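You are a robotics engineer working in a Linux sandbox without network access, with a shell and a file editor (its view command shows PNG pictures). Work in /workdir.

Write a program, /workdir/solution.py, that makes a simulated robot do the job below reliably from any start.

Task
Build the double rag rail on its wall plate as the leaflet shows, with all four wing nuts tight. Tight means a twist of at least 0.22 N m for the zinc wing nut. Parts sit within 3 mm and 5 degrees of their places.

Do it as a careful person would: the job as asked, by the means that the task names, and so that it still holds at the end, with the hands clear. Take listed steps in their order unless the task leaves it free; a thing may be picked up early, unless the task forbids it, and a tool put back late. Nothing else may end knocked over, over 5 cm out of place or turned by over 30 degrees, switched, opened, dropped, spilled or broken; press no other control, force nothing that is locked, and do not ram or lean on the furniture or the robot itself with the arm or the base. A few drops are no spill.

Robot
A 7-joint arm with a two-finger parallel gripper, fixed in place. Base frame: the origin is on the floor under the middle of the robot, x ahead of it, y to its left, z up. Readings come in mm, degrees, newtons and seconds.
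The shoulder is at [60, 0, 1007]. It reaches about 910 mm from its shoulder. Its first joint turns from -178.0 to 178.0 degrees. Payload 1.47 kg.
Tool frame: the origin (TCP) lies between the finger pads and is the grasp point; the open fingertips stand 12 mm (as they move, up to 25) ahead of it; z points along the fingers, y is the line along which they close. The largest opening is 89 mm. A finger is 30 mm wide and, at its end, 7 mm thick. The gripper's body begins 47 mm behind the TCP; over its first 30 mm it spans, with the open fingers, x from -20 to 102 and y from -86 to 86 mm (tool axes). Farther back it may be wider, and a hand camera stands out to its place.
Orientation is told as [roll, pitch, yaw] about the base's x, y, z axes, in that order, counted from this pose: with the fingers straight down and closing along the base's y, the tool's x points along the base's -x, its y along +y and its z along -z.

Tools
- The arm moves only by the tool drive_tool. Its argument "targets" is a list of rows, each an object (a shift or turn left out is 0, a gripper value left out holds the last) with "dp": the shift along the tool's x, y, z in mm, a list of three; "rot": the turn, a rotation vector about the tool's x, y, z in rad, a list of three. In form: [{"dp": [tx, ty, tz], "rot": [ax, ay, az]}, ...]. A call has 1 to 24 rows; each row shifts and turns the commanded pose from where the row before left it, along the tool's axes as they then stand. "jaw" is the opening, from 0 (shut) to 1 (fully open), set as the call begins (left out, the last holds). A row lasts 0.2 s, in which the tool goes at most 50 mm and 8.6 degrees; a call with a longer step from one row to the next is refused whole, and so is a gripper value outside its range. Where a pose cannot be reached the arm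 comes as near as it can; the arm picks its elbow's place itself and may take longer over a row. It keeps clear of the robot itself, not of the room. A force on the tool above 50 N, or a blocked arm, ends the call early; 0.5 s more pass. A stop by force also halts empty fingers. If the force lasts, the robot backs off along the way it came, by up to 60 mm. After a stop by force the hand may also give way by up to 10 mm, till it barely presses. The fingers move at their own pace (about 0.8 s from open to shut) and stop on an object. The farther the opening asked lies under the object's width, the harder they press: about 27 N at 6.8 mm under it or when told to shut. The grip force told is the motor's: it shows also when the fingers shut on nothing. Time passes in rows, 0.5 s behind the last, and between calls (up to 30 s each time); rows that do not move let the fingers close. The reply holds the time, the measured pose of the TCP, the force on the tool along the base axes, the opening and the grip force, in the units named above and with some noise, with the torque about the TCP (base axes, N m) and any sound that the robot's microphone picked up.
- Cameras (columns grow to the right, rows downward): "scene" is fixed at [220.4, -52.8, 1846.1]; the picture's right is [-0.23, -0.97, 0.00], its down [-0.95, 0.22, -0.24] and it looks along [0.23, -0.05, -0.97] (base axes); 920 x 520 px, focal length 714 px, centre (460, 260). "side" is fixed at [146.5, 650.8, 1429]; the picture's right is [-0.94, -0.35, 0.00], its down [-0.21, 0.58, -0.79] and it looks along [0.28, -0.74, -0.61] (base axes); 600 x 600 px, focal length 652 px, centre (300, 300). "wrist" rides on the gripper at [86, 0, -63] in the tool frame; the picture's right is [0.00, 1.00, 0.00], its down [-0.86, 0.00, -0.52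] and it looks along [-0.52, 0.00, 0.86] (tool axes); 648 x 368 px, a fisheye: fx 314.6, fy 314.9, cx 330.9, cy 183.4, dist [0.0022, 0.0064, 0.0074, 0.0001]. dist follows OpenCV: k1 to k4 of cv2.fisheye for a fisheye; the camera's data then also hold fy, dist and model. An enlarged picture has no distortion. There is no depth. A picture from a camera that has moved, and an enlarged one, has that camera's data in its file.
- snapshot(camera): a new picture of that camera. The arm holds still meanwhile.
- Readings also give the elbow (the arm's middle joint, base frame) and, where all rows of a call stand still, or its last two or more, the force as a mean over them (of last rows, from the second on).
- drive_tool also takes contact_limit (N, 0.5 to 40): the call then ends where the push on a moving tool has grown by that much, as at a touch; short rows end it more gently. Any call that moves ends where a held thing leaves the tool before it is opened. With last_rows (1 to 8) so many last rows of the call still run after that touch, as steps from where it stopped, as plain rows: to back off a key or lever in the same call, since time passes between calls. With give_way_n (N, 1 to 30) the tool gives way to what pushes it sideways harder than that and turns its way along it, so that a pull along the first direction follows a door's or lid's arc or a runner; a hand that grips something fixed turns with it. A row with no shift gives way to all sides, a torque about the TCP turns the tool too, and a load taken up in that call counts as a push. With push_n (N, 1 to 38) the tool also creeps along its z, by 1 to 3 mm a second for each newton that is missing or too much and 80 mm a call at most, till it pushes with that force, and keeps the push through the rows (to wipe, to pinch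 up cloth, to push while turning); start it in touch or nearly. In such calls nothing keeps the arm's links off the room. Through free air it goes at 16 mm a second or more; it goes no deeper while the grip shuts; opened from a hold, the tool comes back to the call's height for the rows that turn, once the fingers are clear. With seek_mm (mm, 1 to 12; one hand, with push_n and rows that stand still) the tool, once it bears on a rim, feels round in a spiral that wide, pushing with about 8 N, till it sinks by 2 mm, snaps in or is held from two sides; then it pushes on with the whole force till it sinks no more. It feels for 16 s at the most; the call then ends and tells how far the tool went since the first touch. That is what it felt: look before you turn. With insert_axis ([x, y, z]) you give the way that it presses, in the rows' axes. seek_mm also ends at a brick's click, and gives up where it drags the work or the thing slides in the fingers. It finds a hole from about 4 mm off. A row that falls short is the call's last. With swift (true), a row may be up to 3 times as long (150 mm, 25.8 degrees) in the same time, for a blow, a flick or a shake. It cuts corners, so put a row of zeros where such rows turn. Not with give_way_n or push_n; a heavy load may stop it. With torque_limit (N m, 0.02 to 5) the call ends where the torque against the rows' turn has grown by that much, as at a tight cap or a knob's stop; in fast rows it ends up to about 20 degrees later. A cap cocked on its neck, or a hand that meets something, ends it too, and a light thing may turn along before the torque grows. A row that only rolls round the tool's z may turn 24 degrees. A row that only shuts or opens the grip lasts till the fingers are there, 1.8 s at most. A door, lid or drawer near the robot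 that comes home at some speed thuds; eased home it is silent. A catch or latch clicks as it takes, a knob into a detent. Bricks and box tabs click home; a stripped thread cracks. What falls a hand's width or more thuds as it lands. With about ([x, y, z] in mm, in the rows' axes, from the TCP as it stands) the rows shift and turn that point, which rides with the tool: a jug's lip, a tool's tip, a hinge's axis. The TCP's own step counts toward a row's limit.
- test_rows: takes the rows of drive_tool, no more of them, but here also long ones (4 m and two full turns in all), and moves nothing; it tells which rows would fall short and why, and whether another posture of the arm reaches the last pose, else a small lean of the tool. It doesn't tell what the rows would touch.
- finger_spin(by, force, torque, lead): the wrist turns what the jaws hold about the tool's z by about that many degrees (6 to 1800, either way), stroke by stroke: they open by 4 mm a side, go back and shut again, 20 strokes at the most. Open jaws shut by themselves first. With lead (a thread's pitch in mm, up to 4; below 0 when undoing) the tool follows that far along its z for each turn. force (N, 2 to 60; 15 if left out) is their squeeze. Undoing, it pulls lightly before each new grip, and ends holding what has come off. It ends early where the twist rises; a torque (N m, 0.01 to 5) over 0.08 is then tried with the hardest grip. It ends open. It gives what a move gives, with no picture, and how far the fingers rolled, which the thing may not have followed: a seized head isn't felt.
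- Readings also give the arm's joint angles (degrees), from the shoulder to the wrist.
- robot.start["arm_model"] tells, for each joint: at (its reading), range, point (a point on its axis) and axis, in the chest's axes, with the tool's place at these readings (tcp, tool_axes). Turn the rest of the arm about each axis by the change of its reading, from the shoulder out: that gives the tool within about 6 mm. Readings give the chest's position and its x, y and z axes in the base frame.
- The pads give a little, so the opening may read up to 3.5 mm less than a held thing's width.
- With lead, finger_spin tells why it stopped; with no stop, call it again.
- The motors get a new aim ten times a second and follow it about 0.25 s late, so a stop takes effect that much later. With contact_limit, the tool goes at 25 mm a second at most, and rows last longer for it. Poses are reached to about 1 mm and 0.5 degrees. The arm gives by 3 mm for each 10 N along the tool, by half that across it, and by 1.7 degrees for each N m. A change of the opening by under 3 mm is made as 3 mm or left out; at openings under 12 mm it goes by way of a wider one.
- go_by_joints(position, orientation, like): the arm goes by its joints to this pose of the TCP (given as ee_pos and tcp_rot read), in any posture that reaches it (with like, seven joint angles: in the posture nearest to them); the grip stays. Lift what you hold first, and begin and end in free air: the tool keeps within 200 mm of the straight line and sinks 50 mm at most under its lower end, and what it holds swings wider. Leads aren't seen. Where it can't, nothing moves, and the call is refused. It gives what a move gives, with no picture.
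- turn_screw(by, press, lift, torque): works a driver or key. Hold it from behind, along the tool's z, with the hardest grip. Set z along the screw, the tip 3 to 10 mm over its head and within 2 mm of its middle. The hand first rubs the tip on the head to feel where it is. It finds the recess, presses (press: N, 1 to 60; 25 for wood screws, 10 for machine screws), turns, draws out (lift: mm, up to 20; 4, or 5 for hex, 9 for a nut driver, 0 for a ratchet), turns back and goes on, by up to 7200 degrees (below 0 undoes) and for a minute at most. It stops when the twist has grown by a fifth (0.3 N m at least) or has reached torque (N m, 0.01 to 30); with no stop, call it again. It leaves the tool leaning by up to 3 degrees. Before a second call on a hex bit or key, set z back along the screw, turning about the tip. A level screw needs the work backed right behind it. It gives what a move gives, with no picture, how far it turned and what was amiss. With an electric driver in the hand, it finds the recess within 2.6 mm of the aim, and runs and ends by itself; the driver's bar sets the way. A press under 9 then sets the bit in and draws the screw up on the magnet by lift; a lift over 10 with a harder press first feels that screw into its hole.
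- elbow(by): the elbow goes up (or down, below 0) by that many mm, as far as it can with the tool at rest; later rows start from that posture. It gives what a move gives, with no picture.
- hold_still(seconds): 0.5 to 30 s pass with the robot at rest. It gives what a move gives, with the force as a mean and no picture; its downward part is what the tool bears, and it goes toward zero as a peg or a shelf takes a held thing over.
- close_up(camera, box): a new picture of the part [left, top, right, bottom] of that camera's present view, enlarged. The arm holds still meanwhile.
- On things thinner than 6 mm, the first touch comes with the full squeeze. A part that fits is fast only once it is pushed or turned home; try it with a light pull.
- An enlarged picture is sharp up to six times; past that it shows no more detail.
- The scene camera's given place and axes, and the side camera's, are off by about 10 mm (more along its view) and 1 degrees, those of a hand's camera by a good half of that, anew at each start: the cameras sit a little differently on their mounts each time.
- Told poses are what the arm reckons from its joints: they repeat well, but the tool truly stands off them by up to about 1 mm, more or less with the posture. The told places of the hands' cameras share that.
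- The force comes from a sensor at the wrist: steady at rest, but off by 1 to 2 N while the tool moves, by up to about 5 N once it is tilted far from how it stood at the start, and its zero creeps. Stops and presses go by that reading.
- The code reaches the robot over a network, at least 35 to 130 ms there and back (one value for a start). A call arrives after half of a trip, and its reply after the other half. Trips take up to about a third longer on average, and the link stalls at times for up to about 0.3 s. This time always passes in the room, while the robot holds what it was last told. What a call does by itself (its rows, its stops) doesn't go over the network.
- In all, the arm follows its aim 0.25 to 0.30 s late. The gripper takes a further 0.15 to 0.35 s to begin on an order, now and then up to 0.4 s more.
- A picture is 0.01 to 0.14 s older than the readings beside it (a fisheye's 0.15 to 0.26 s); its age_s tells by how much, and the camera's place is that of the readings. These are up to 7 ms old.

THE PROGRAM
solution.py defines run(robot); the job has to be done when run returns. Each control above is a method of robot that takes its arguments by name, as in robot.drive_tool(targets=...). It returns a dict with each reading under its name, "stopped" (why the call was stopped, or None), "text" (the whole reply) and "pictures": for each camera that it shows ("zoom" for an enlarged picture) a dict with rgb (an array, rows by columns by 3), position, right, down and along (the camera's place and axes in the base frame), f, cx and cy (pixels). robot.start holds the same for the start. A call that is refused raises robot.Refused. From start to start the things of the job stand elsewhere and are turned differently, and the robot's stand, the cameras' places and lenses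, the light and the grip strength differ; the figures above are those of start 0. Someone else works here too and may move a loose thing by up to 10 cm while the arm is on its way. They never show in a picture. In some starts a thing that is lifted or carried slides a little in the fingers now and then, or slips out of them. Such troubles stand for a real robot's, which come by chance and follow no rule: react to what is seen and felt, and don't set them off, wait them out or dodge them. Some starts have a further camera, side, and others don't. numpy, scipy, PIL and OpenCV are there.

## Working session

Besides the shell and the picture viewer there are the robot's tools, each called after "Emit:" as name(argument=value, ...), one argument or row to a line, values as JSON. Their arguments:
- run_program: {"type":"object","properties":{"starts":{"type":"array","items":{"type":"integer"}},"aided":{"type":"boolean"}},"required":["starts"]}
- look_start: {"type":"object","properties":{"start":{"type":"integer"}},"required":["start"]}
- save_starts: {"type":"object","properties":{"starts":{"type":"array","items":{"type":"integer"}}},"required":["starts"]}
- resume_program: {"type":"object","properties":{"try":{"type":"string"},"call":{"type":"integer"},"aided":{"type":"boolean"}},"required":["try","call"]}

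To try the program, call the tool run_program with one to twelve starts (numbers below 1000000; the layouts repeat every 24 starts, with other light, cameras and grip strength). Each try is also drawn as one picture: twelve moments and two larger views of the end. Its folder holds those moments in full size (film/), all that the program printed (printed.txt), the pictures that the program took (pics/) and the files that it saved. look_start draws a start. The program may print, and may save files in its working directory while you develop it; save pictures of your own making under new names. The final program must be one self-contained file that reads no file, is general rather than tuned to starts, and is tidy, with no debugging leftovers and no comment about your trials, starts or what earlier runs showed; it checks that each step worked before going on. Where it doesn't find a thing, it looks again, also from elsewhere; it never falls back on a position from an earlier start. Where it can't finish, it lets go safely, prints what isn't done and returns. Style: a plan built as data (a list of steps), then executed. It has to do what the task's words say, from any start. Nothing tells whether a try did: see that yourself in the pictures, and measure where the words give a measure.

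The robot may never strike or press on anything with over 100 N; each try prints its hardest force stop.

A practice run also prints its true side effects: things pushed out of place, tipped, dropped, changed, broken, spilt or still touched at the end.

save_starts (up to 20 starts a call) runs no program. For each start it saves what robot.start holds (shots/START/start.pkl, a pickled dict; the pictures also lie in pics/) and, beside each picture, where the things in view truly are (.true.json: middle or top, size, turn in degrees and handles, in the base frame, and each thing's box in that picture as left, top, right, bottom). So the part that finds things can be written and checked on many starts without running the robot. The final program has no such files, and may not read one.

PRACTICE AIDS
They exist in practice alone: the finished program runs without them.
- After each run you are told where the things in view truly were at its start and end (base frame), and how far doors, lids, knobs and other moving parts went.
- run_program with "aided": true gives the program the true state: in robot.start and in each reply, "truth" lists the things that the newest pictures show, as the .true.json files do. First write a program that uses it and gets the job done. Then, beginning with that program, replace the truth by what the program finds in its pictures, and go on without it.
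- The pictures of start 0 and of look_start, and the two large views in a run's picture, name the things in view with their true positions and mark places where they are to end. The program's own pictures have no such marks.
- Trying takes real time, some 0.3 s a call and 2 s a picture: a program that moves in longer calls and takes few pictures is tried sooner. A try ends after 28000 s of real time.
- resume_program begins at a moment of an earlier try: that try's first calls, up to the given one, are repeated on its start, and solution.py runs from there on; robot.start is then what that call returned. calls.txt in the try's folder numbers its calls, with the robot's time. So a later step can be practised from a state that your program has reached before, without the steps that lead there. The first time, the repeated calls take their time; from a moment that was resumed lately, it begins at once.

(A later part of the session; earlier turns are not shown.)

```bash
cd /workdir; ls; wc -l src/*; cat mk.sh mkd.sh mkr.sh; cat src/10_math.py src/20_shape.py src/25_parts.py
```

```text
__pycache__
mk.sh
mkd.sh
mkr.sh
pics
runs
shots
solution.py
src
start0
tmp
    73 src/10_math.py
   114 src/20_shape.py
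   113 src/25_parts.py
   173 src/30_fit.py
   153 src/40_arm.py
    62 src/45_eye.py
   202 src/50_map.py
   139 src/60_scene.py
    74 src/70_work.py
   124 src/72_find.py
   126 src/75_grasp.py
   141 src/77_handle.py
   116 src/80_build.py
     9 src/85_nut.py
    60 src/base0.py
    29 src/cam0.py
    50 src/dev_log.py
    18 src/dev_rec.py
     2 src/dev_state.py
     7 src/dev_util.py
    20 src/e1.py
    31 src/e10.py
    30 src/e2.py
    18 src/e3.py
    39 src/e4.py
    21 src/e5.py
    28 src/e6.py
     7 src/e7.py
    20 src/e8.py
    23 src/e9.py
  2022 total
#!/bin/bash
cd /workdir/src; cat "$@" > ../solution.py; python3 -m py_compile ../solution.py
#!/bin/bash
cd /workdir; ./mk.sh $(cd src; ls [1-8][0-9]_*.py) dev_log.py "$@"
#!/bin/bash
# mkr.sh RUN TAG files...
cd /workdir; python3 - "$1" "$2" <<'P'
import sys,zlib,base64,pickle,glob
d=glob.glob(f'runs/{sys.argv[1]}*')[0]
b=open(f'{d}/state_{sys.argv[2]}.pkl','rb').read(); print(d,'call',pickle.loads(b)['calls'])
open('src/dev_state.py','w').write('import zlib\nSTATE = pickle.loads(zlib.decompress(base64.b64decode(%r)))\n'%base64.b64encode(zlib.compress(b)).decode())
P
shift; shift; ./mkd.sh dev_state.py "$@"
import functools
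import itertools
import math
from dataclasses import dataclass, field

import cv2
import numpy as np
from scipy.optimize import least_squares
from scipy.spatial.transform import Rotation

# ---------------------------------------------------------------------------
# Vectors and poses (mm and degrees; a pose is a 4x4 matrix)
# ---------------------------------------------------------------------------

X, Y, Z = np.eye(3)
inv = np.linalg.inv
norm = np.linalg.norm


def unit(v):
    return v / np.maximum(norm(v, axis=-1, keepdims=True), 1e-12)


def wrap(angle):
    return (angle + 180.0) % 360.0 - 180.0


def heading(v):
    return math.degrees(math.atan2(v[1], v[0]))


def angle_between(a, b):
    return math.degrees(math.atan2(norm(np.cross(a, b)), np.dot(a, b)))


def pose(axes=None, place=None):
    T = np.eye(4)
    if axes is not None:
        T[:3, :3] = axes
    if place is not None:
        T[:3, 3] = place
    return T


def shift(v):
    return pose(place=v)


def turn(rotation_vector, about=None):
    """Rotation by a vector in degrees, round the origin or round a point."""
    T = pose(Rotation.from_rotvec(rotation_vector, degrees=True).as_matrix())
    return T if about is None else shift(about) @ T @ shift(-np.asarray(about))


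def rotation_of(T):
    return Rotation.from_matrix(T[:3, :3]).as_rotvec(degrees=True)


def frame(place, z, x):
    """Pose with that z axis and an x axis as near to x as can be."""
    z = unit(np.asarray(z, float))
    y = unit(np.cross(z, x))
    return pose(np.column_stack([np.cross(y, z), y, z]), place)


def apply(T, points):
    return np.asarray(points, float) @ T[:3, :3].T + T[:3, 3]


def bearing(angle):
    return turn(Z * angle)[:3, 0]


# ---------------------------------------------------------------------------
# Shapes: what a part's edges look like, and what it hides
# ---------------------------------------------------------------------------

def spokes(axis, count):
    t = np.arange(count) * 2 * math.pi / count
    u, v = frame(None, axis, X + Y + Z)[:3, :2].T
    return np.outer(np.cos(t), u) + np.outer(np.sin(t), v)


class Solid:
    """A convex body."""

    def __init__(self, corners, normals):
        self.corners, self.normals, self.offsets = corners, normals, (corners @ normals.T).max(0)


class Shape:
    """Samples along sharp edges, round rods (whose outline depends on the view) and convex solids."""

    def __init__(self, step):
        self.step = step
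        self.points, self.tangents = np.zeros((0, 3)), np.zeros((0, 3))
        self.rods, self.solids = [], []

    def add(self, points, tangents):
        self.points = np.vstack([self.points, points])
        self.tangents = np.vstack([self.tangents, np.broadcast_to(unit(tangents), points.shape)])

    def spread(self, a, b):
        n = max(1, round(norm(b - a) / self.step))
        return a + np.outer((np.arange(n) + 0.5) / n, b - a)

    def line(self, a, b):
        self.add(self.spread(a, b), b - a)

    def loop(self, outline):
        for i, corner in enumerate(outline):
            self.line(outline[i - 1], corner)

    def ring(self, centre, axis, radius):
        out = spokes(axis, max(16, round(3 * math.pi * radius / self.step)))
        self.add(centre + radius * out, np.cross(axis, out))

    def solid(self, outline, extent):
        """A convex outline drawn out along a vector."""
        sides = unit(np.cross(np.roll(outline, -1, 0) - outline, extent))
        sides *= np.sign(np.sum(sides * (outline - outline.mean(0)), 1))[:, None]
        normals = np.vstack([sides, unit(extent), -unit(extent)])
        self.solids.append(Solid(np.vstack([outline, outline + extent]), normals))

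    def prism(self, outline, extent, creases=None):
        """The edges of an outline drawn out along a vector; creases lists its sharp corners."""
        self.loop(outline)
        self.loop(outline + extent)
        for corner in outline if creases is None else outline[list(creases)]:
            self.line(corner, corner + extent)

    def box(self, low, high, edges=True):
        (x0, y0, z0), (x1, y1, z1) = low, high
        outline = np.array([[x0, y0, z0], [x1, y0, z0], [x1, y1, z0], [x0, y1, z0]], float)
        self.solid(outline, Z * (z1 - z0))
        if edges:
            self.prism(outline, Z * (z1 - z0))

    def rod(self, a, b, radius):
        self.rods.append((self.spread(a, b), unit(b - a), radius))
        self.solid(a + radius * spokes(b - a, 16), b - a)

    def edges_from(self, eye):
        """The edge samples and their tangents, as seen from a point in the shape's frame."""
        points, tangents = [self.points], [self.tangents]
        for spine, axis, radius in self.rods:
            across = eye - spine[0] - axis * np.dot(eye - spine[0], axis)
            k = min(radius / max(norm(across), 1e-6), 1.0)
            for side in (-1, 1):
                points.append(spine + radius * (k * unit(across)
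                                                + side * math.sqrt(1 - k * k) * np.cross(axis, unit(across))))
                tangents.append(np.broadcast_to(axis, spine.shape))
        return np.vstack(points), np.vstack(tangents)

    def skin(self):
        """Points on the sides of the solids."""
        def between(a, b):
            return np.linspace(a, b, 2 + int(np.max(norm(b - a, axis=-1)) / 2.5))

        sides = (between(*np.split(solid.corners, 2)) for solid in self.solids)
        return np.vstack([between(side, np.roll(side, 1, axis=1))[:-1].reshape(-1, 3) for side in sides])

    def solids_at(self, T):
        return [Solid(apply(T, solid.corners), solid.normals @ T[:3, :3].T) for solid in self.solids]


def hidden(points, solids, eye):
    """Which of the points lie in one of the solids, or behind it as seen from the eye."""
    result = np.zeros(len(points), bool)
    for solid in solids:
        rate = (eye - points) @ solid.normals.T
        at = (solid.offsets - 0.15 - points @ solid.normals.T) / np.where(np.abs(rate) < 1e-9, 1e-9, rate)
        result |= np.where(rate < 0, at, 0).max(1, initial=0) < np.where(rate >= 0, at, 1).min(1, initial=1)
    return result


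def corners(size):
    return np.array(list(itertools.product((-0.5, 0.5), repeat=3))) * size


def box_points(low, high, step):
    """Points on the faces of a box."""
    axes = [np.linspace(a, b, 1 + math.ceil(abs(b - a) / step)) for a, b in zip(low, high)]
    grid = np.stack(np.meshgrid(*axes), -1).reshape(-1, 3)
    return grid[np.any(np.isclose(grid, low) | np.isclose(grid, high), axis=1)]


# ---------------------------------------------------------------------------
# The kit. A part's frame has its origin in the middle, x along it and z up as it is built in.
# ---------------------------------------------------------------------------

TABLE_Z = 740.0
BOARD_SIZE = np.array([750.0, 290.0, 9.0])
BOARD_Z = TABLE_Z + BOARD_SIZE[2]
BOARD_RESTS = ([((x, y, 2.5), (11, 5, 5)) for x in (-137, 137) for y in (-121, -99, -63, -41)]
               + [((x, y, 4.5), (24, 8, 9)) for x in (-335, 335) for y in (-115, -29)])
PLATE_SIZE = np.array([310.0, 135.0, 18.0])
STUD_X, STUD_Y, STUD_TOP = 110.0, 43.0, 85.0
FOOT_TOP = 20.0
GROOVE_Y = 20.0
THREAD_PITCH = 1.25


def board_shape():
    """The board; its origin lies in the middle of its top."""
    shape = Shape(8.0)
    low, high = BOARD_SIZE * [-0.5, -0.5, -1], BOARD_SIZE * [0.5, 0.5, 0]
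    shape.box(low, high, edges=False)
    top = corners(BOARD_SIZE * [1, 1, 0])
    for a, b in ((0, 4), (2, 6), (0, 2), (2, 0), (4, 6), (6, 4)):    # the short ends count twice
        shape.line(top[a], top[b])
    return shape


def plate_shape():
    """The wall plate; its origin lies in the middle of its underside."""
    shape = Shape(3.0)
    shape.box(PLATE_SIZE * [-0.5, -0.5, 0], PLATE_SIZE * [0.5, 0.5, 1], edges=False)
    for x in (-STUD_X, STUD_X):
        shape.loop(corners((55, 115, 0))[[0, 2, 6, 4]] + [x, 0, FOOT_TOP])
        for side in (-1, 1):
            for rivet in (-21, 21):
                shape.ring(np.array([x + rivet, 30 * side, FOOT_TOP + 0.2]), Z, 3.5)
            stud = np.array([x, STUD_Y * side, 0])
            shape.rod(stud + Z * FOOT_TOP, stud + Z * (STUD_TOP - 1), 3.85)
            shape.ring(stud + Z * STUD_TOP, Z, 3.0)
    return shape


def block_shape(width, height, grooves=0):
    """A block with two holes; grooves is 1 for grooves on top, -1 for grooves beneath."""
    shape = Shape(2.5)
    w, h = width / 2, height / 2
    if grooves:
        t = np.radians(np.linspace(3.4, 176.6, 9))
        outline = [[-56, -w, h], [-56, -w, -h], [56, -w, -h], [56, -w, h]]
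        outline += [[x + 8.5 * math.cos(a), -w, 8 - 8.5 * math.sin(a)] for x in (GROOVE_Y, -GROOVE_Y) for a in t]
        shape.prism(np.array(outline) * [1, 1, grooves], Y * width, (0, 1, 2, 3, 4, 12, 13, 21))
        for x0, x1, top in ((-56, 56, -0.5), (-56, -28.5, h), (-11.5, 11.5, h), (28.5, 56, h)):
            shape.box((x0, -w, -h * grooves), (x1, w, top * grooves), edges=False)
    else:
        shape.box((-56, -w, -h), (56, w, h))
    for x, z in itertools.product((-STUD_Y, STUD_Y), (-h, h)):
        shape.ring(np.array([x, 0, z]), Z, 4.9)
    return shape


def bar_shape(ends=(-X, X)):
    """A bar is known by its black caps: the tube mirrors what is round it and shows no outline."""
    shape = Shape(1.5)
    shape.solid(X * -128.5 + 8.0 * spokes(X, 24), X * 257)
    for end in ends:
        shape.rod(end * 128.5, end * 143, 11.0)
        for at, radius in ((128.5, 11), (143, 11), (146, 8)):
            shape.ring(end * at, X, radius)
    return shape


def nut_shape():
    shape = Shape(1.3)
    shape.rod(Z * -9.55, Z * -0.45, 8.0)
    for z, radius in itertools.product((-9.55, -0.45), (4.2, 7.95)):
        shape.ring(Z * z, Z, radius)
    wing = np.array([[x, -2.0, z] for x, z in ((7.4, -7.4), (13.8, -4.8), (18.6, 3.3), (18.4, 5.6), (17.2, 8.2),
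                                               (15.9, 9.3), (11.7, 8.7), (10.6, 7.4), (7.3, 0.6))])
    for side in (-1, 1):
        shape.prism(wing * [side, 1, 1], Y * 4, creases=(1,))
        shape.solid(wing * [side, 1, 1], Y * 4)
    return shape


@dataclass(eq=False)
class Kind:
    name: str
    shape: Shape
    size: tuple
    colour: str
    level: float            # height of its middle over the plate's underside, once built in
    bite: float             # how far the fingertips should reach down the faces that they hold
    two_sided: bool = False  # may be built in either face up

    def skin(self):
        """Points on its surface."""
        return self.shape.skin()


BOARD = board_shape()
PLATE = plate_shape()
CAP = bar_shape([X])
CAP_X = 137.0
SPACER = Kind("spacer block", block_shape(26, 20), (112, 26, 20), "pale", 30.0, 13.0, True)
SADDLE = Kind("lower saddle", block_shape(26, 15, 1), (112, 26, 15), "black", 47.5, 11.5)
BAR = Kind("rail bar", bar_shape(), (292, 22, 22), "capped", 55.0, 9.0, True)
CLAMP = Kind("upper clamp", block_shape(26, 15, -1), (112, 26, 15), "green", 62.5, 7.0)
STRAP = Kind("steel strap", block_shape(25.5, 4), (112, 26, 4), "pale", 72.0, 7.0, True)
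NUT = Kind("wing nut", nut_shape(), (38, 16, 20), "small", 84.0, 7.0)
KIT = {CLAMP: 2, BAR: 2, SADDLE: 2, SPACER: 2, STRAP: 2, NUT: 4}
```

```bash
cd /workdir; cat src/30_fit.py src/40_arm.py src/45_eye.py
```

```text
# ---------------------------------------------------------------------------
# Pictures, and fitting shapes to their edges
# ---------------------------------------------------------------------------

FINE = (3.0, 2.0, 1.4, 0.9, 0.6)    # how far (mm) a fit looks for edges, round by round


def camera_pose(picture):
    axes = np.column_stack([picture["right"], picture["down"], picture["along"]])
    return pose(Rotation.from_matrix(axes).as_matrix(), picture["position"])


class View:
    """A picture without distortion, with its camera's pose and the solids known to block the sight."""

    def __init__(self, picture, tool, mount, solids):
        self.tool, self.camera = tool, tool @ mount
        self.f, self.centre = picture["f"], np.array([picture["cx"], picture["cy"]]) - 0.5
        self.rgb = cv2.GaussianBlur(picture["rgb"].astype(np.float32), (0, 0), 0.7)
        self.tone = np.sqrt(self.rgb + 4.0)
        self.size = np.array(self.rgb.shape[1::-1])
        self.solids = [solid for solid in solids if self.takes_in(solid.corners)]

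    def takes_in(self, points):
        px = self.pixels(points)
        return np.all(px.max(0) > 0) and np.all(px.min(0) < self.size)

    def pixels(self, points):
        q = apply(inv(self.camera), points)
        return q[..., :2] / np.maximum(q[..., 2:], 1e-3) * self.f + self.centre

    def shows(self, points, margin=3):
        px = self.pixels(points)
        inside = np.all((px > margin) & (px < self.size - 1 - margin), axis=1)
        inside[inside] = ~hidden(points[inside], self.solids, self.camera[:3, 3])
        return inside

    def sample(self, image, px):
        px = px.astype(np.float32)
        return cv2.remap(image, px[..., 0], px[..., 1], cv2.INTER_LINEAR, borderMode=cv2.BORDER_REPLICATE)

    def visible_edges(self, shape, T):
        eye = apply(inv(T), self.camera[:3, 3])
        points, tangents = shape.edges_from(eye)
        world = apply(T, points)
        seen = ~hidden(points, shape.solids, eye) & self.shows(world)
        seen &= norm(np.cross(tangents, unit(eye - points)), axis=1) > 0.25
        return world[seen], tangents[seen] @ T[:3, :3].T

    def edge_maps(self):
        """For eight directions, how near each pixel of a picture a third the size is to an edge across them."""
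        small = cv2.resize(self.tone, None, fx=1 / 3, fy=1 / 3, interpolation=cv2.INTER_AREA)
        dx, dy = cv2.Sobel(small, -1, 1, 0, scale=0.25), cv2.Sobel(small, -1, 0, 1, scale=0.25)
        maps = np.array([norm(dx * math.cos(a) + dy * math.sin(a), axis=2) for a in np.arange(8) * math.pi / 8])
        strongest = maps.max(0) + 1e-6
        ridge = np.maximum(strongest - 0.6 * cv2.blur(strongest, (7, 7)) - 0.1, 0)
        maps = (maps / strongest) ** 8 * ridge / (ridge + 0.3)
        return np.array([cv2.GaussianBlur(cv2.dilate(m, np.ones((3, 3))), (0, 0), 1.0) for m in maps])

    def slide(self, shape, T, radius):
        """Slides the shape across the picture by up to radius mm to where its edges match best.

        Returns the match (0 to 1) and the new pose.
        """
        points, tangents = self.visible_edges(shape, T)
        if len(points) < 20:
            return 0.0, T
        px = self.pixels(points)
        along = self.pixels(points + 0.1 * tangents) - px
        direction = np.round(np.arctan2(-along[:, 0], along[:, 1]) * 8 / math.pi).astype(int) % 8
        cell = 3 * apply(inv(self.camera), points)[:, 2].mean() / self.f
        steps = np.arange(-int(radius / cell / 2), int(radius / cell / 2) + 1) * 2
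        columns, rows = (np.clip(np.round((px[:, i, None] - 1) / 3).astype(int) + steps, 0,
                                 self.edge_maps.shape[2 - i] - 1) for i in (0, 1))
        match = self.edge_maps[direction[:, None, None], rows[:, :, None], columns[:, None, :]].mean(0)
        row, column = np.unravel_index(match.argmax(), match.shape)
        way = self.camera[:3, :2] @ steps[[column, row]] * cell
        return float(match.max()), shift(way) @ T

    def find_edges(self, points, tangents, reach):
        """Looks across each edge sample for steps in the picture, up to reach mm to either side.

        Returns the steps' offsets (pixels) and strengths (0 to 1), and how each sample's own
        offset grows as it moves in the base frame.
        """
        px = self.pixels(points)
        along = unit(self.pixels(points + 0.1 * tangents) - px)
        across = along[:, ::-1] * [1, -1]
        gain = np.column_stack([np.sum((self.pixels(points + 0.1 * a) - px) * across, 1) * 10 for a in (X, Y, Z)])
        half = int(reach * np.median(norm(gain, axis=1))) + 4
        steps = np.arange(-half, half + 1)
        track = px[:, None] + steps[None, :, None] * across[:, None]
        profile = sum(self.sample(self.tone, track + k * along[:, None]) for k in (-3, -1.5, 0, 1.5, 3)) / 5
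        slope = norm(profile[:, 2:] - profile[:, :-2], axis=2)
        left, mid, right = slope[:, :-2], slope[:, 1:-1], slope[:, 2:]
        peaks = np.where((mid >= left) & (mid > right), mid, 0)
        offsets = steps[2:-2] + 0.5 * (left - right) / np.minimum(left - 2 * mid + right, -1e-6)
        best = np.argsort(-peaks, axis=1)[:, :5]
        peaks, offsets = np.take_along_axis(peaks, best, 1), np.take_along_axis(offsets, best, 1)
        floor = 2.0 * np.percentile(slope, 30) + 0.05
        excess = np.maximum(peaks - floor, 0)
        return np.where(peaks > 0, offsets, 0), excess / (excess + 0.25), gain


def settle_on_edges(jacobian, offsets, strengths, spread, prior, pull):
    """The small motion that lays edge samples on the steps found, by annealed soft matching."""
    motion = np.zeros(jacobian.shape[1])
    for sigma in np.geomspace(max(spread, 1.0), max(spread / 4, 0.8), 8):
        miss = offsets - (jacobian @ motion)[:, None]
        weight = strengths * np.exp(-0.5 * (miss / sigma) ** 2)
        weight /= weight.sum(1, keepdims=True) + 0.15
        total = weight.sum(1)
        motion = np.linalg.solve(jacobian.T @ (jacobian * total[:, None]) / sigma ** 2 + prior,
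                                 jacobian.T @ (weight * offsets).sum(1) / sigma ** 2 + prior @ pull)
    miss = offsets - (jacobian @ motion)[:, None]
    return motion, float(np.mean((strengths * np.exp(-0.5 * (miss / 1.2) ** 2)).max(1)))


def motion_jacobian(points, gain, pivot):
    return np.hstack([gain, np.cross(points - pivot, gain) * math.pi / 180])


def moved(T, motion):
    return shift(motion[:3]) @ turn(motion[3:6], T[:3, 3]) @ T


def fit(shape, guess, views, reaches=FINE, slack=(20, 20, 20, 20, 20, 20)):
    """The pose near guess at which the shape's edges lie on the pictures' edges, and a score of 0 to 1.

    slack tells how far the pose may stray: mm along, then degrees about, the base's x, y and z.
    """
    T, score = guess, 0.0
    prior = np.diag(8.0 / np.square(slack))
    for reach in reaches:
        found = []
        for view in views:
            points, tangents = view.visible_edges(shape, T)
            if len(points) >= 10:
                offsets, strengths, gain = view.find_edges(points, tangents, reach)
                found.append((motion_jacobian(points, gain, T[:3, 3]), offsets, strengths))
        if not found:
            return T, 0.0
        jacobian, offsets, strengths = (np.vstack(part) for part in zip(*found))
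        spread = 0.5 * reach * np.median(norm(jacobian[:, :3], axis=1))
        back = np.concatenate([guess[:3, 3] - T[:3, 3], rotation_of(guess @ inv(T))])
        motion, score = settle_on_edges(jacobian, offsets, strengths, spread, prior, back)
        T = moved(T, motion)
    return T, score


def sighted(shape, T, views, radius):
    """Slides the shape across each view; returns the mean match and the pose where the lines of sight meet."""
    matrix, vector, total = 1e-3 * np.eye(3), 1e-3 * T[:3, 3], 0.0
    for view in views:
        match, slid = view.slide(shape, T, radius)
        sight = unit(slid[:3, 3] - view.camera[:3, 3])
        across = np.eye(3) - np.outer(sight, sight)
        matrix, vector, total = matrix + match * across, vector + match * across @ slid[:3, 3], total + match
    return total / len(views), pose(T[:3, :3], np.linalg.solve(matrix, vector))


def search(shape, guesses, views, radius, keep=4, reaches=FINE, **options):
    """The best fit, as (pose, score), from the likeliest of the guesses, which may be radius mm off."""
    slid = sorted((sighted(shape, T, views, radius) for T in guesses), key=lambda found: -found[0])
    return max((fit(shape, T, views, reaches, **options) for _, T in slid[:keep]), key=lambda found: found[1])


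def along_sight(T, view, offsets):
    """The pose moved away from the camera by each of the offsets."""
    return [shift(view.camera[:3, 2] * offset) @ T for offset in offsets]


# ---------------------------------------------------------------------------
# The hand and the arm
# ---------------------------------------------------------------------------

FULL_OPENING = 88.8
FINGERS_DOWN = turn(X * 180)
WRIST = Z * -247.0      # in the tool's frame


def tip_reach(opening):
    """How far the fingertips stand ahead of the TCP; the fingers swing on links of 55 mm."""
    return math.sqrt(55.0 ** 2 - (opening / 2 - 8.9) ** 2) - 30.0


def hand_boxes(opening):
    """The hand as boxes in the tool's frame: (low corner, high corner, room to keep round it)."""
    gap, tip = opening / 2, tip_reach(opening)
    fingers = [((-15, gap, tip - 22), (15, gap + 7, tip), 1.0),
               ((-15, gap, tip - 40), (15, gap + 13, tip - 22), 2.0),
               ((-13, gap + 4, -47), (13, gap + 33, tip - 44), 3.0)]
    fingers += [((a[0], -b[1], a[2]), (b[0], -a[1], b[2]), room) for a, b, room in fingers]
    half = max(52.0, gap + 42)
    return fingers + [((-20, -half, -77), (20, half, -47), 4.0),
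                      ((66, -22, -85), (102, 22, -47), 6.0),
                      ((-38, -55, -150), (70, 55, -77), 5.0),
                      ((-50, -50, -290), (50, 50, -150), 15.0)]


@functools.lru_cache(maxsize=None)
def hand_points(opening):
    """Points on the hand, each with the room to keep round it."""
    clouds = [(box_points(low, high, 4 + 1.5 * room), room) for low, high, room in hand_boxes(opening)]
    return np.vstack([c for c, _ in clouds]), np.concatenate([np.full(len(c), room) for c, room in clouds])


def hand_shape(opening):
    """What of the hand can stand in its own camera's way."""
    shape = Shape(1.0)
    for low, high, _ in hand_boxes(opening)[:7]:
        shape.box(np.subtract(low, [1, 0, 1]), np.add(high, [1, 0, 1]), edges=False)
    return shape


def upright_tool(place, camera_heading):
    return shift(place) @ turn(Z * camera_heading) @ FINGERS_DOWN


def straight(start, goal, step, degrees=8.0):
    """Poses along a straight line, the start left out."""
    way, spin = goal[:3, 3] - start[:3, 3], rotation_of(goal @ inv(start))
    n = max(1, math.ceil(norm(way) / step), math.ceil(norm(spin) / degrees))
    return [moved(start, np.concatenate([way, spin]) * (i + 1) / n) for i in range(n)]


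class Arm:
    """Moves the tool through poses in the base frame and keeps the last readings."""

    def __init__(self, robot):
        self.robot = robot
        self.shoulder = np.add(robot.start["chest position"], robot.start["arm_model"]["point"][0])
        self.note(robot.start)
        self.aim = self.pose
        self.resting = True

    def note(self, reply):
        self.reply = reply
        axes = Rotation.from_euler("xyz", reply["tcp_rot"], degrees=True).as_matrix() @ np.diag([-1.0, 1.0, -1.0])
        self.pose = pose(axes, reply["ee_pos"])
        self.opening = reply["gripper_width"]
        return reply

    def rows(self, poses):
        steps = (inv(a) @ b for a, b in zip([self.aim] + poses, poses))
        return [{"dp": s[:3, 3].tolist(), "rot": np.radians(rotation_of(s)).tolist()} for s in steps]

    def drive(self, poses, **options):
        """Runs through the poses; tells whether it got to the last without being stopped."""
        self.resting = False
        for first in range(0, len(poses), 24):
            chunk = poses[first:first + 24]
            reply = self.note(self.robot.drive_tool(targets=self.rows(chunk), **options))
            if reply["stopped"] or "out of reach" in reply["text"]:
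                self.aim = self.pose
                return False
            self.aim = chunk[-1]
        return True

    def line(self, goal, step=30.0, **options):
        return self.drive(straight(self.aim, goal, step), **options)

    def rest(self):
        if not self.resting:
            self.note(self.robot.hold_still(seconds=0.5))
            self.resting = True

    def trim(self, goal, within=0.65):
        """In free air: takes out what the tool stands off the goal."""
        for _ in range(4):
            self.rest()
            off = inv(goal) @ self.pose
            if np.abs(off[:3, 3]).max() <= within and np.abs(rotation_of(off)).max() <= 0.45:
                break
            self.aim = straight(goal, self.pose, 1e9, 1e9)[0] if norm(off[:3, 3]) > 1.5 else moved(
                goal, 0.6 * np.concatenate([self.pose[:3, 3] - goal[:3, 3], rotation_of(self.pose @ inv(goal))]))
            self.line(goal)

    def raise_elbow(self):
        """The elbow drifts sideways and down over many moves; this brings it back up."""
        across = unit(np.cross(Z, apply(self.pose, WRIST) - self.shoulder))
        if abs(np.dot(self.reply["elbow"] - self.shoulder, across)) > 110:
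            LOG("elbow", f"{self.reply['elbow']} {self.reply['joint angles']}", 0, self.pose)
            self.note(self.robot.elbow(by=300))
            LOG("elbow", f"{self.reply['elbow']} {self.reply['joint angles']}", 0, self.pose)

    def jaws(self, opening):
        self.drive([self.aim], jaw=float(np.clip(opening / FULL_OPENING, 0, 1)))

    def reaches(self, poses):
        """Whether the arm can follow these poses from where it stands."""
        if len(poses) > 24:
            poses = [poses[i] for i in np.linspace(0, len(poses) - 1, 24).round().astype(int)]
        return "fall short" not in self.robot.test_rows(targets=self.rows(poses))["text"]

    def polar(self, T):
        """A pose as reach, bearing, height, lean (two parts) and the camera's heading from straight out."""
        out = T[:3, 3] - self.shoulder
        local = turn(Z * -heading(out)) @ T
        lean = unit(np.cross(-Z, local[:3, 2])) * angle_between(-Z, local[:3, 2])
        return np.array([norm(out[:2]), heading(out), T[2, 3], *lean[:2], heading((turn(-lean) @ local)[:3, 0])])

    def from_polar(self, polar):
        reach, angle, height, lean_x, lean_y, spin = polar
        place = self.shoulder * [1, 1, 0] + bearing(angle) * reach + Z * height
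        return shift(place) @ turn(Z * angle) @ turn([lean_x, lean_y, 0]) @ turn(Z * spin) @ FINGERS_DOWN

    def swing(self, start, goal):
        """Poses round the shoulder from start to goal, which keep the wrist's roll within its range."""
        a, b = self.polar(start), self.polar(goal)
        roll = self.reply["joint angles"][6]
        a[5] = wrap(a[5] + roll) - roll
        for n in itertools.count(1):
            poses = [self.from_polar(a + (b - a) * i / n) for i in range(n + 1)]
            if all(len(straight(p, q, 40.0)) == 1 for p, q in zip(poses, poses[1:])):
                return poses[1:]

    def strain(self, T):
        """0 for a pose that suits the arm, 1 or more for one that it will hardly reach."""
        wrist = apply(T, WRIST) - self.shoulder
        along = np.dot(wrist, T[:3, 2])
        span = math.hypot(along, math.sqrt(max(wrist @ wrist - along ** 2, 0)) - 76)
        return max(0.0, (span - 600) / 45, (190 - span) / 50, (abs(self.polar(T)[5]) - 110) / 55)


# ---------------------------------------------------------------------------
# The camera on the hand
# ---------------------------------------------------------------------------

class Eye:
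    """Takes enlarged wrist pictures, and knows where the camera sits on the tool."""

    def __init__(self, arm):
        self.arm = arm
        self.lens = arm.robot.start["pictures"]["wrist"]
        self.told_mount = self.mount = inv(arm.pose) @ camera_pose(self.lens)

    def fisheye_pixel(self, slope):
        t = math.atan(norm(slope))
        bent = t * (1 + sum(k * t ** (2 * i + 2) for i, k in enumerate(self.lens["dist"])))
        return [self.lens["cx"], self.lens["cy"]] + unit(slope) * bent * [self.lens["f"], self.lens["fy"]]

    def look(self, points, pad, solids=()):
        """A view that takes in the points and pad mm round them."""
        self.arm.rest()
        tool = self.arm.pose
        q = apply(inv(tool @ self.mount), np.atleast_2d(points))
        depth = np.maximum(q[:, 2:], 30.0)
        low, high = ((q[:, :2] - pad) / depth).min(0), ((q[:, :2] + pad) / depth).max(0)
        middle, half = (low + high) / 2, np.array([max(*(high - low) / 2, 0.17), 0])
        height, width = self.lens["rgb"].shape[:2]
        left = int(np.clip(self.fisheye_pixel(middle - half)[0], 0, width - 60))
        right = int(np.clip(self.fisheye_pixel(middle + half)[0], left + 60, width))
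        row = int(np.clip(self.fisheye_pixel(middle)[1], 4, height - 4))
        picture = self.arm.robot.close_up(camera="wrist", box=[left, row - 4, right, row + 4])["pictures"]["zoom"]
        return View(picture, tool, self.mount, [*hand_shape(self.arm.opening).solids_at(tool), *solids])

    def station(self, point, distance, camera_heading, lean=(0, 0, 0)):
        """The tool's pose from which the camera has the point straight ahead."""
        T = turn(lean) @ upright_tool(None, camera_heading)
        return shift(point - apply(T @ self.mount, Z * distance)) @ T

    def overhead(self, point, distance, camera_heading):
        """The station from which the camera looks straight down."""
        lean = np.cross(bearing(camera_heading), Z) * angle_between(self.mount[:3, 2], Z)
        return self.station(point, distance, camera_heading, lean)

    def calibrate(self, sightings, marks):
        """Sets the camera's mount so that all sightings of one thing at rest agree.

        A sighting is (the tool's pose, the thing's pose in the camera's frame), and marks are points
        of the thing. Returns the thing's pose and how far each sighting is off it.
        """
        first = sightings[0][0] @ self.mount @ sightings[0][1]

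        def misses(x):
            mount, places = moved(self.told_mount, x[:6]), apply(moved(first, x[6:]), marks)
            return np.array([apply(tool @ mount @ seen, marks) - places for tool, seen in sightings])

        def residuals(x):
            return np.concatenate([misses(x).ravel(), x[:6] / [10, 10, 10, 1.5, 1.5, 1.5]])

        x = least_squares(residuals, np.zeros(12), loss="soft_l1", f_scale=0.5).x
        self.mount = moved(self.told_mount, x[:6])
        return moved(first, x[6:]), norm(misses(x), axis=2).mean(1)
```

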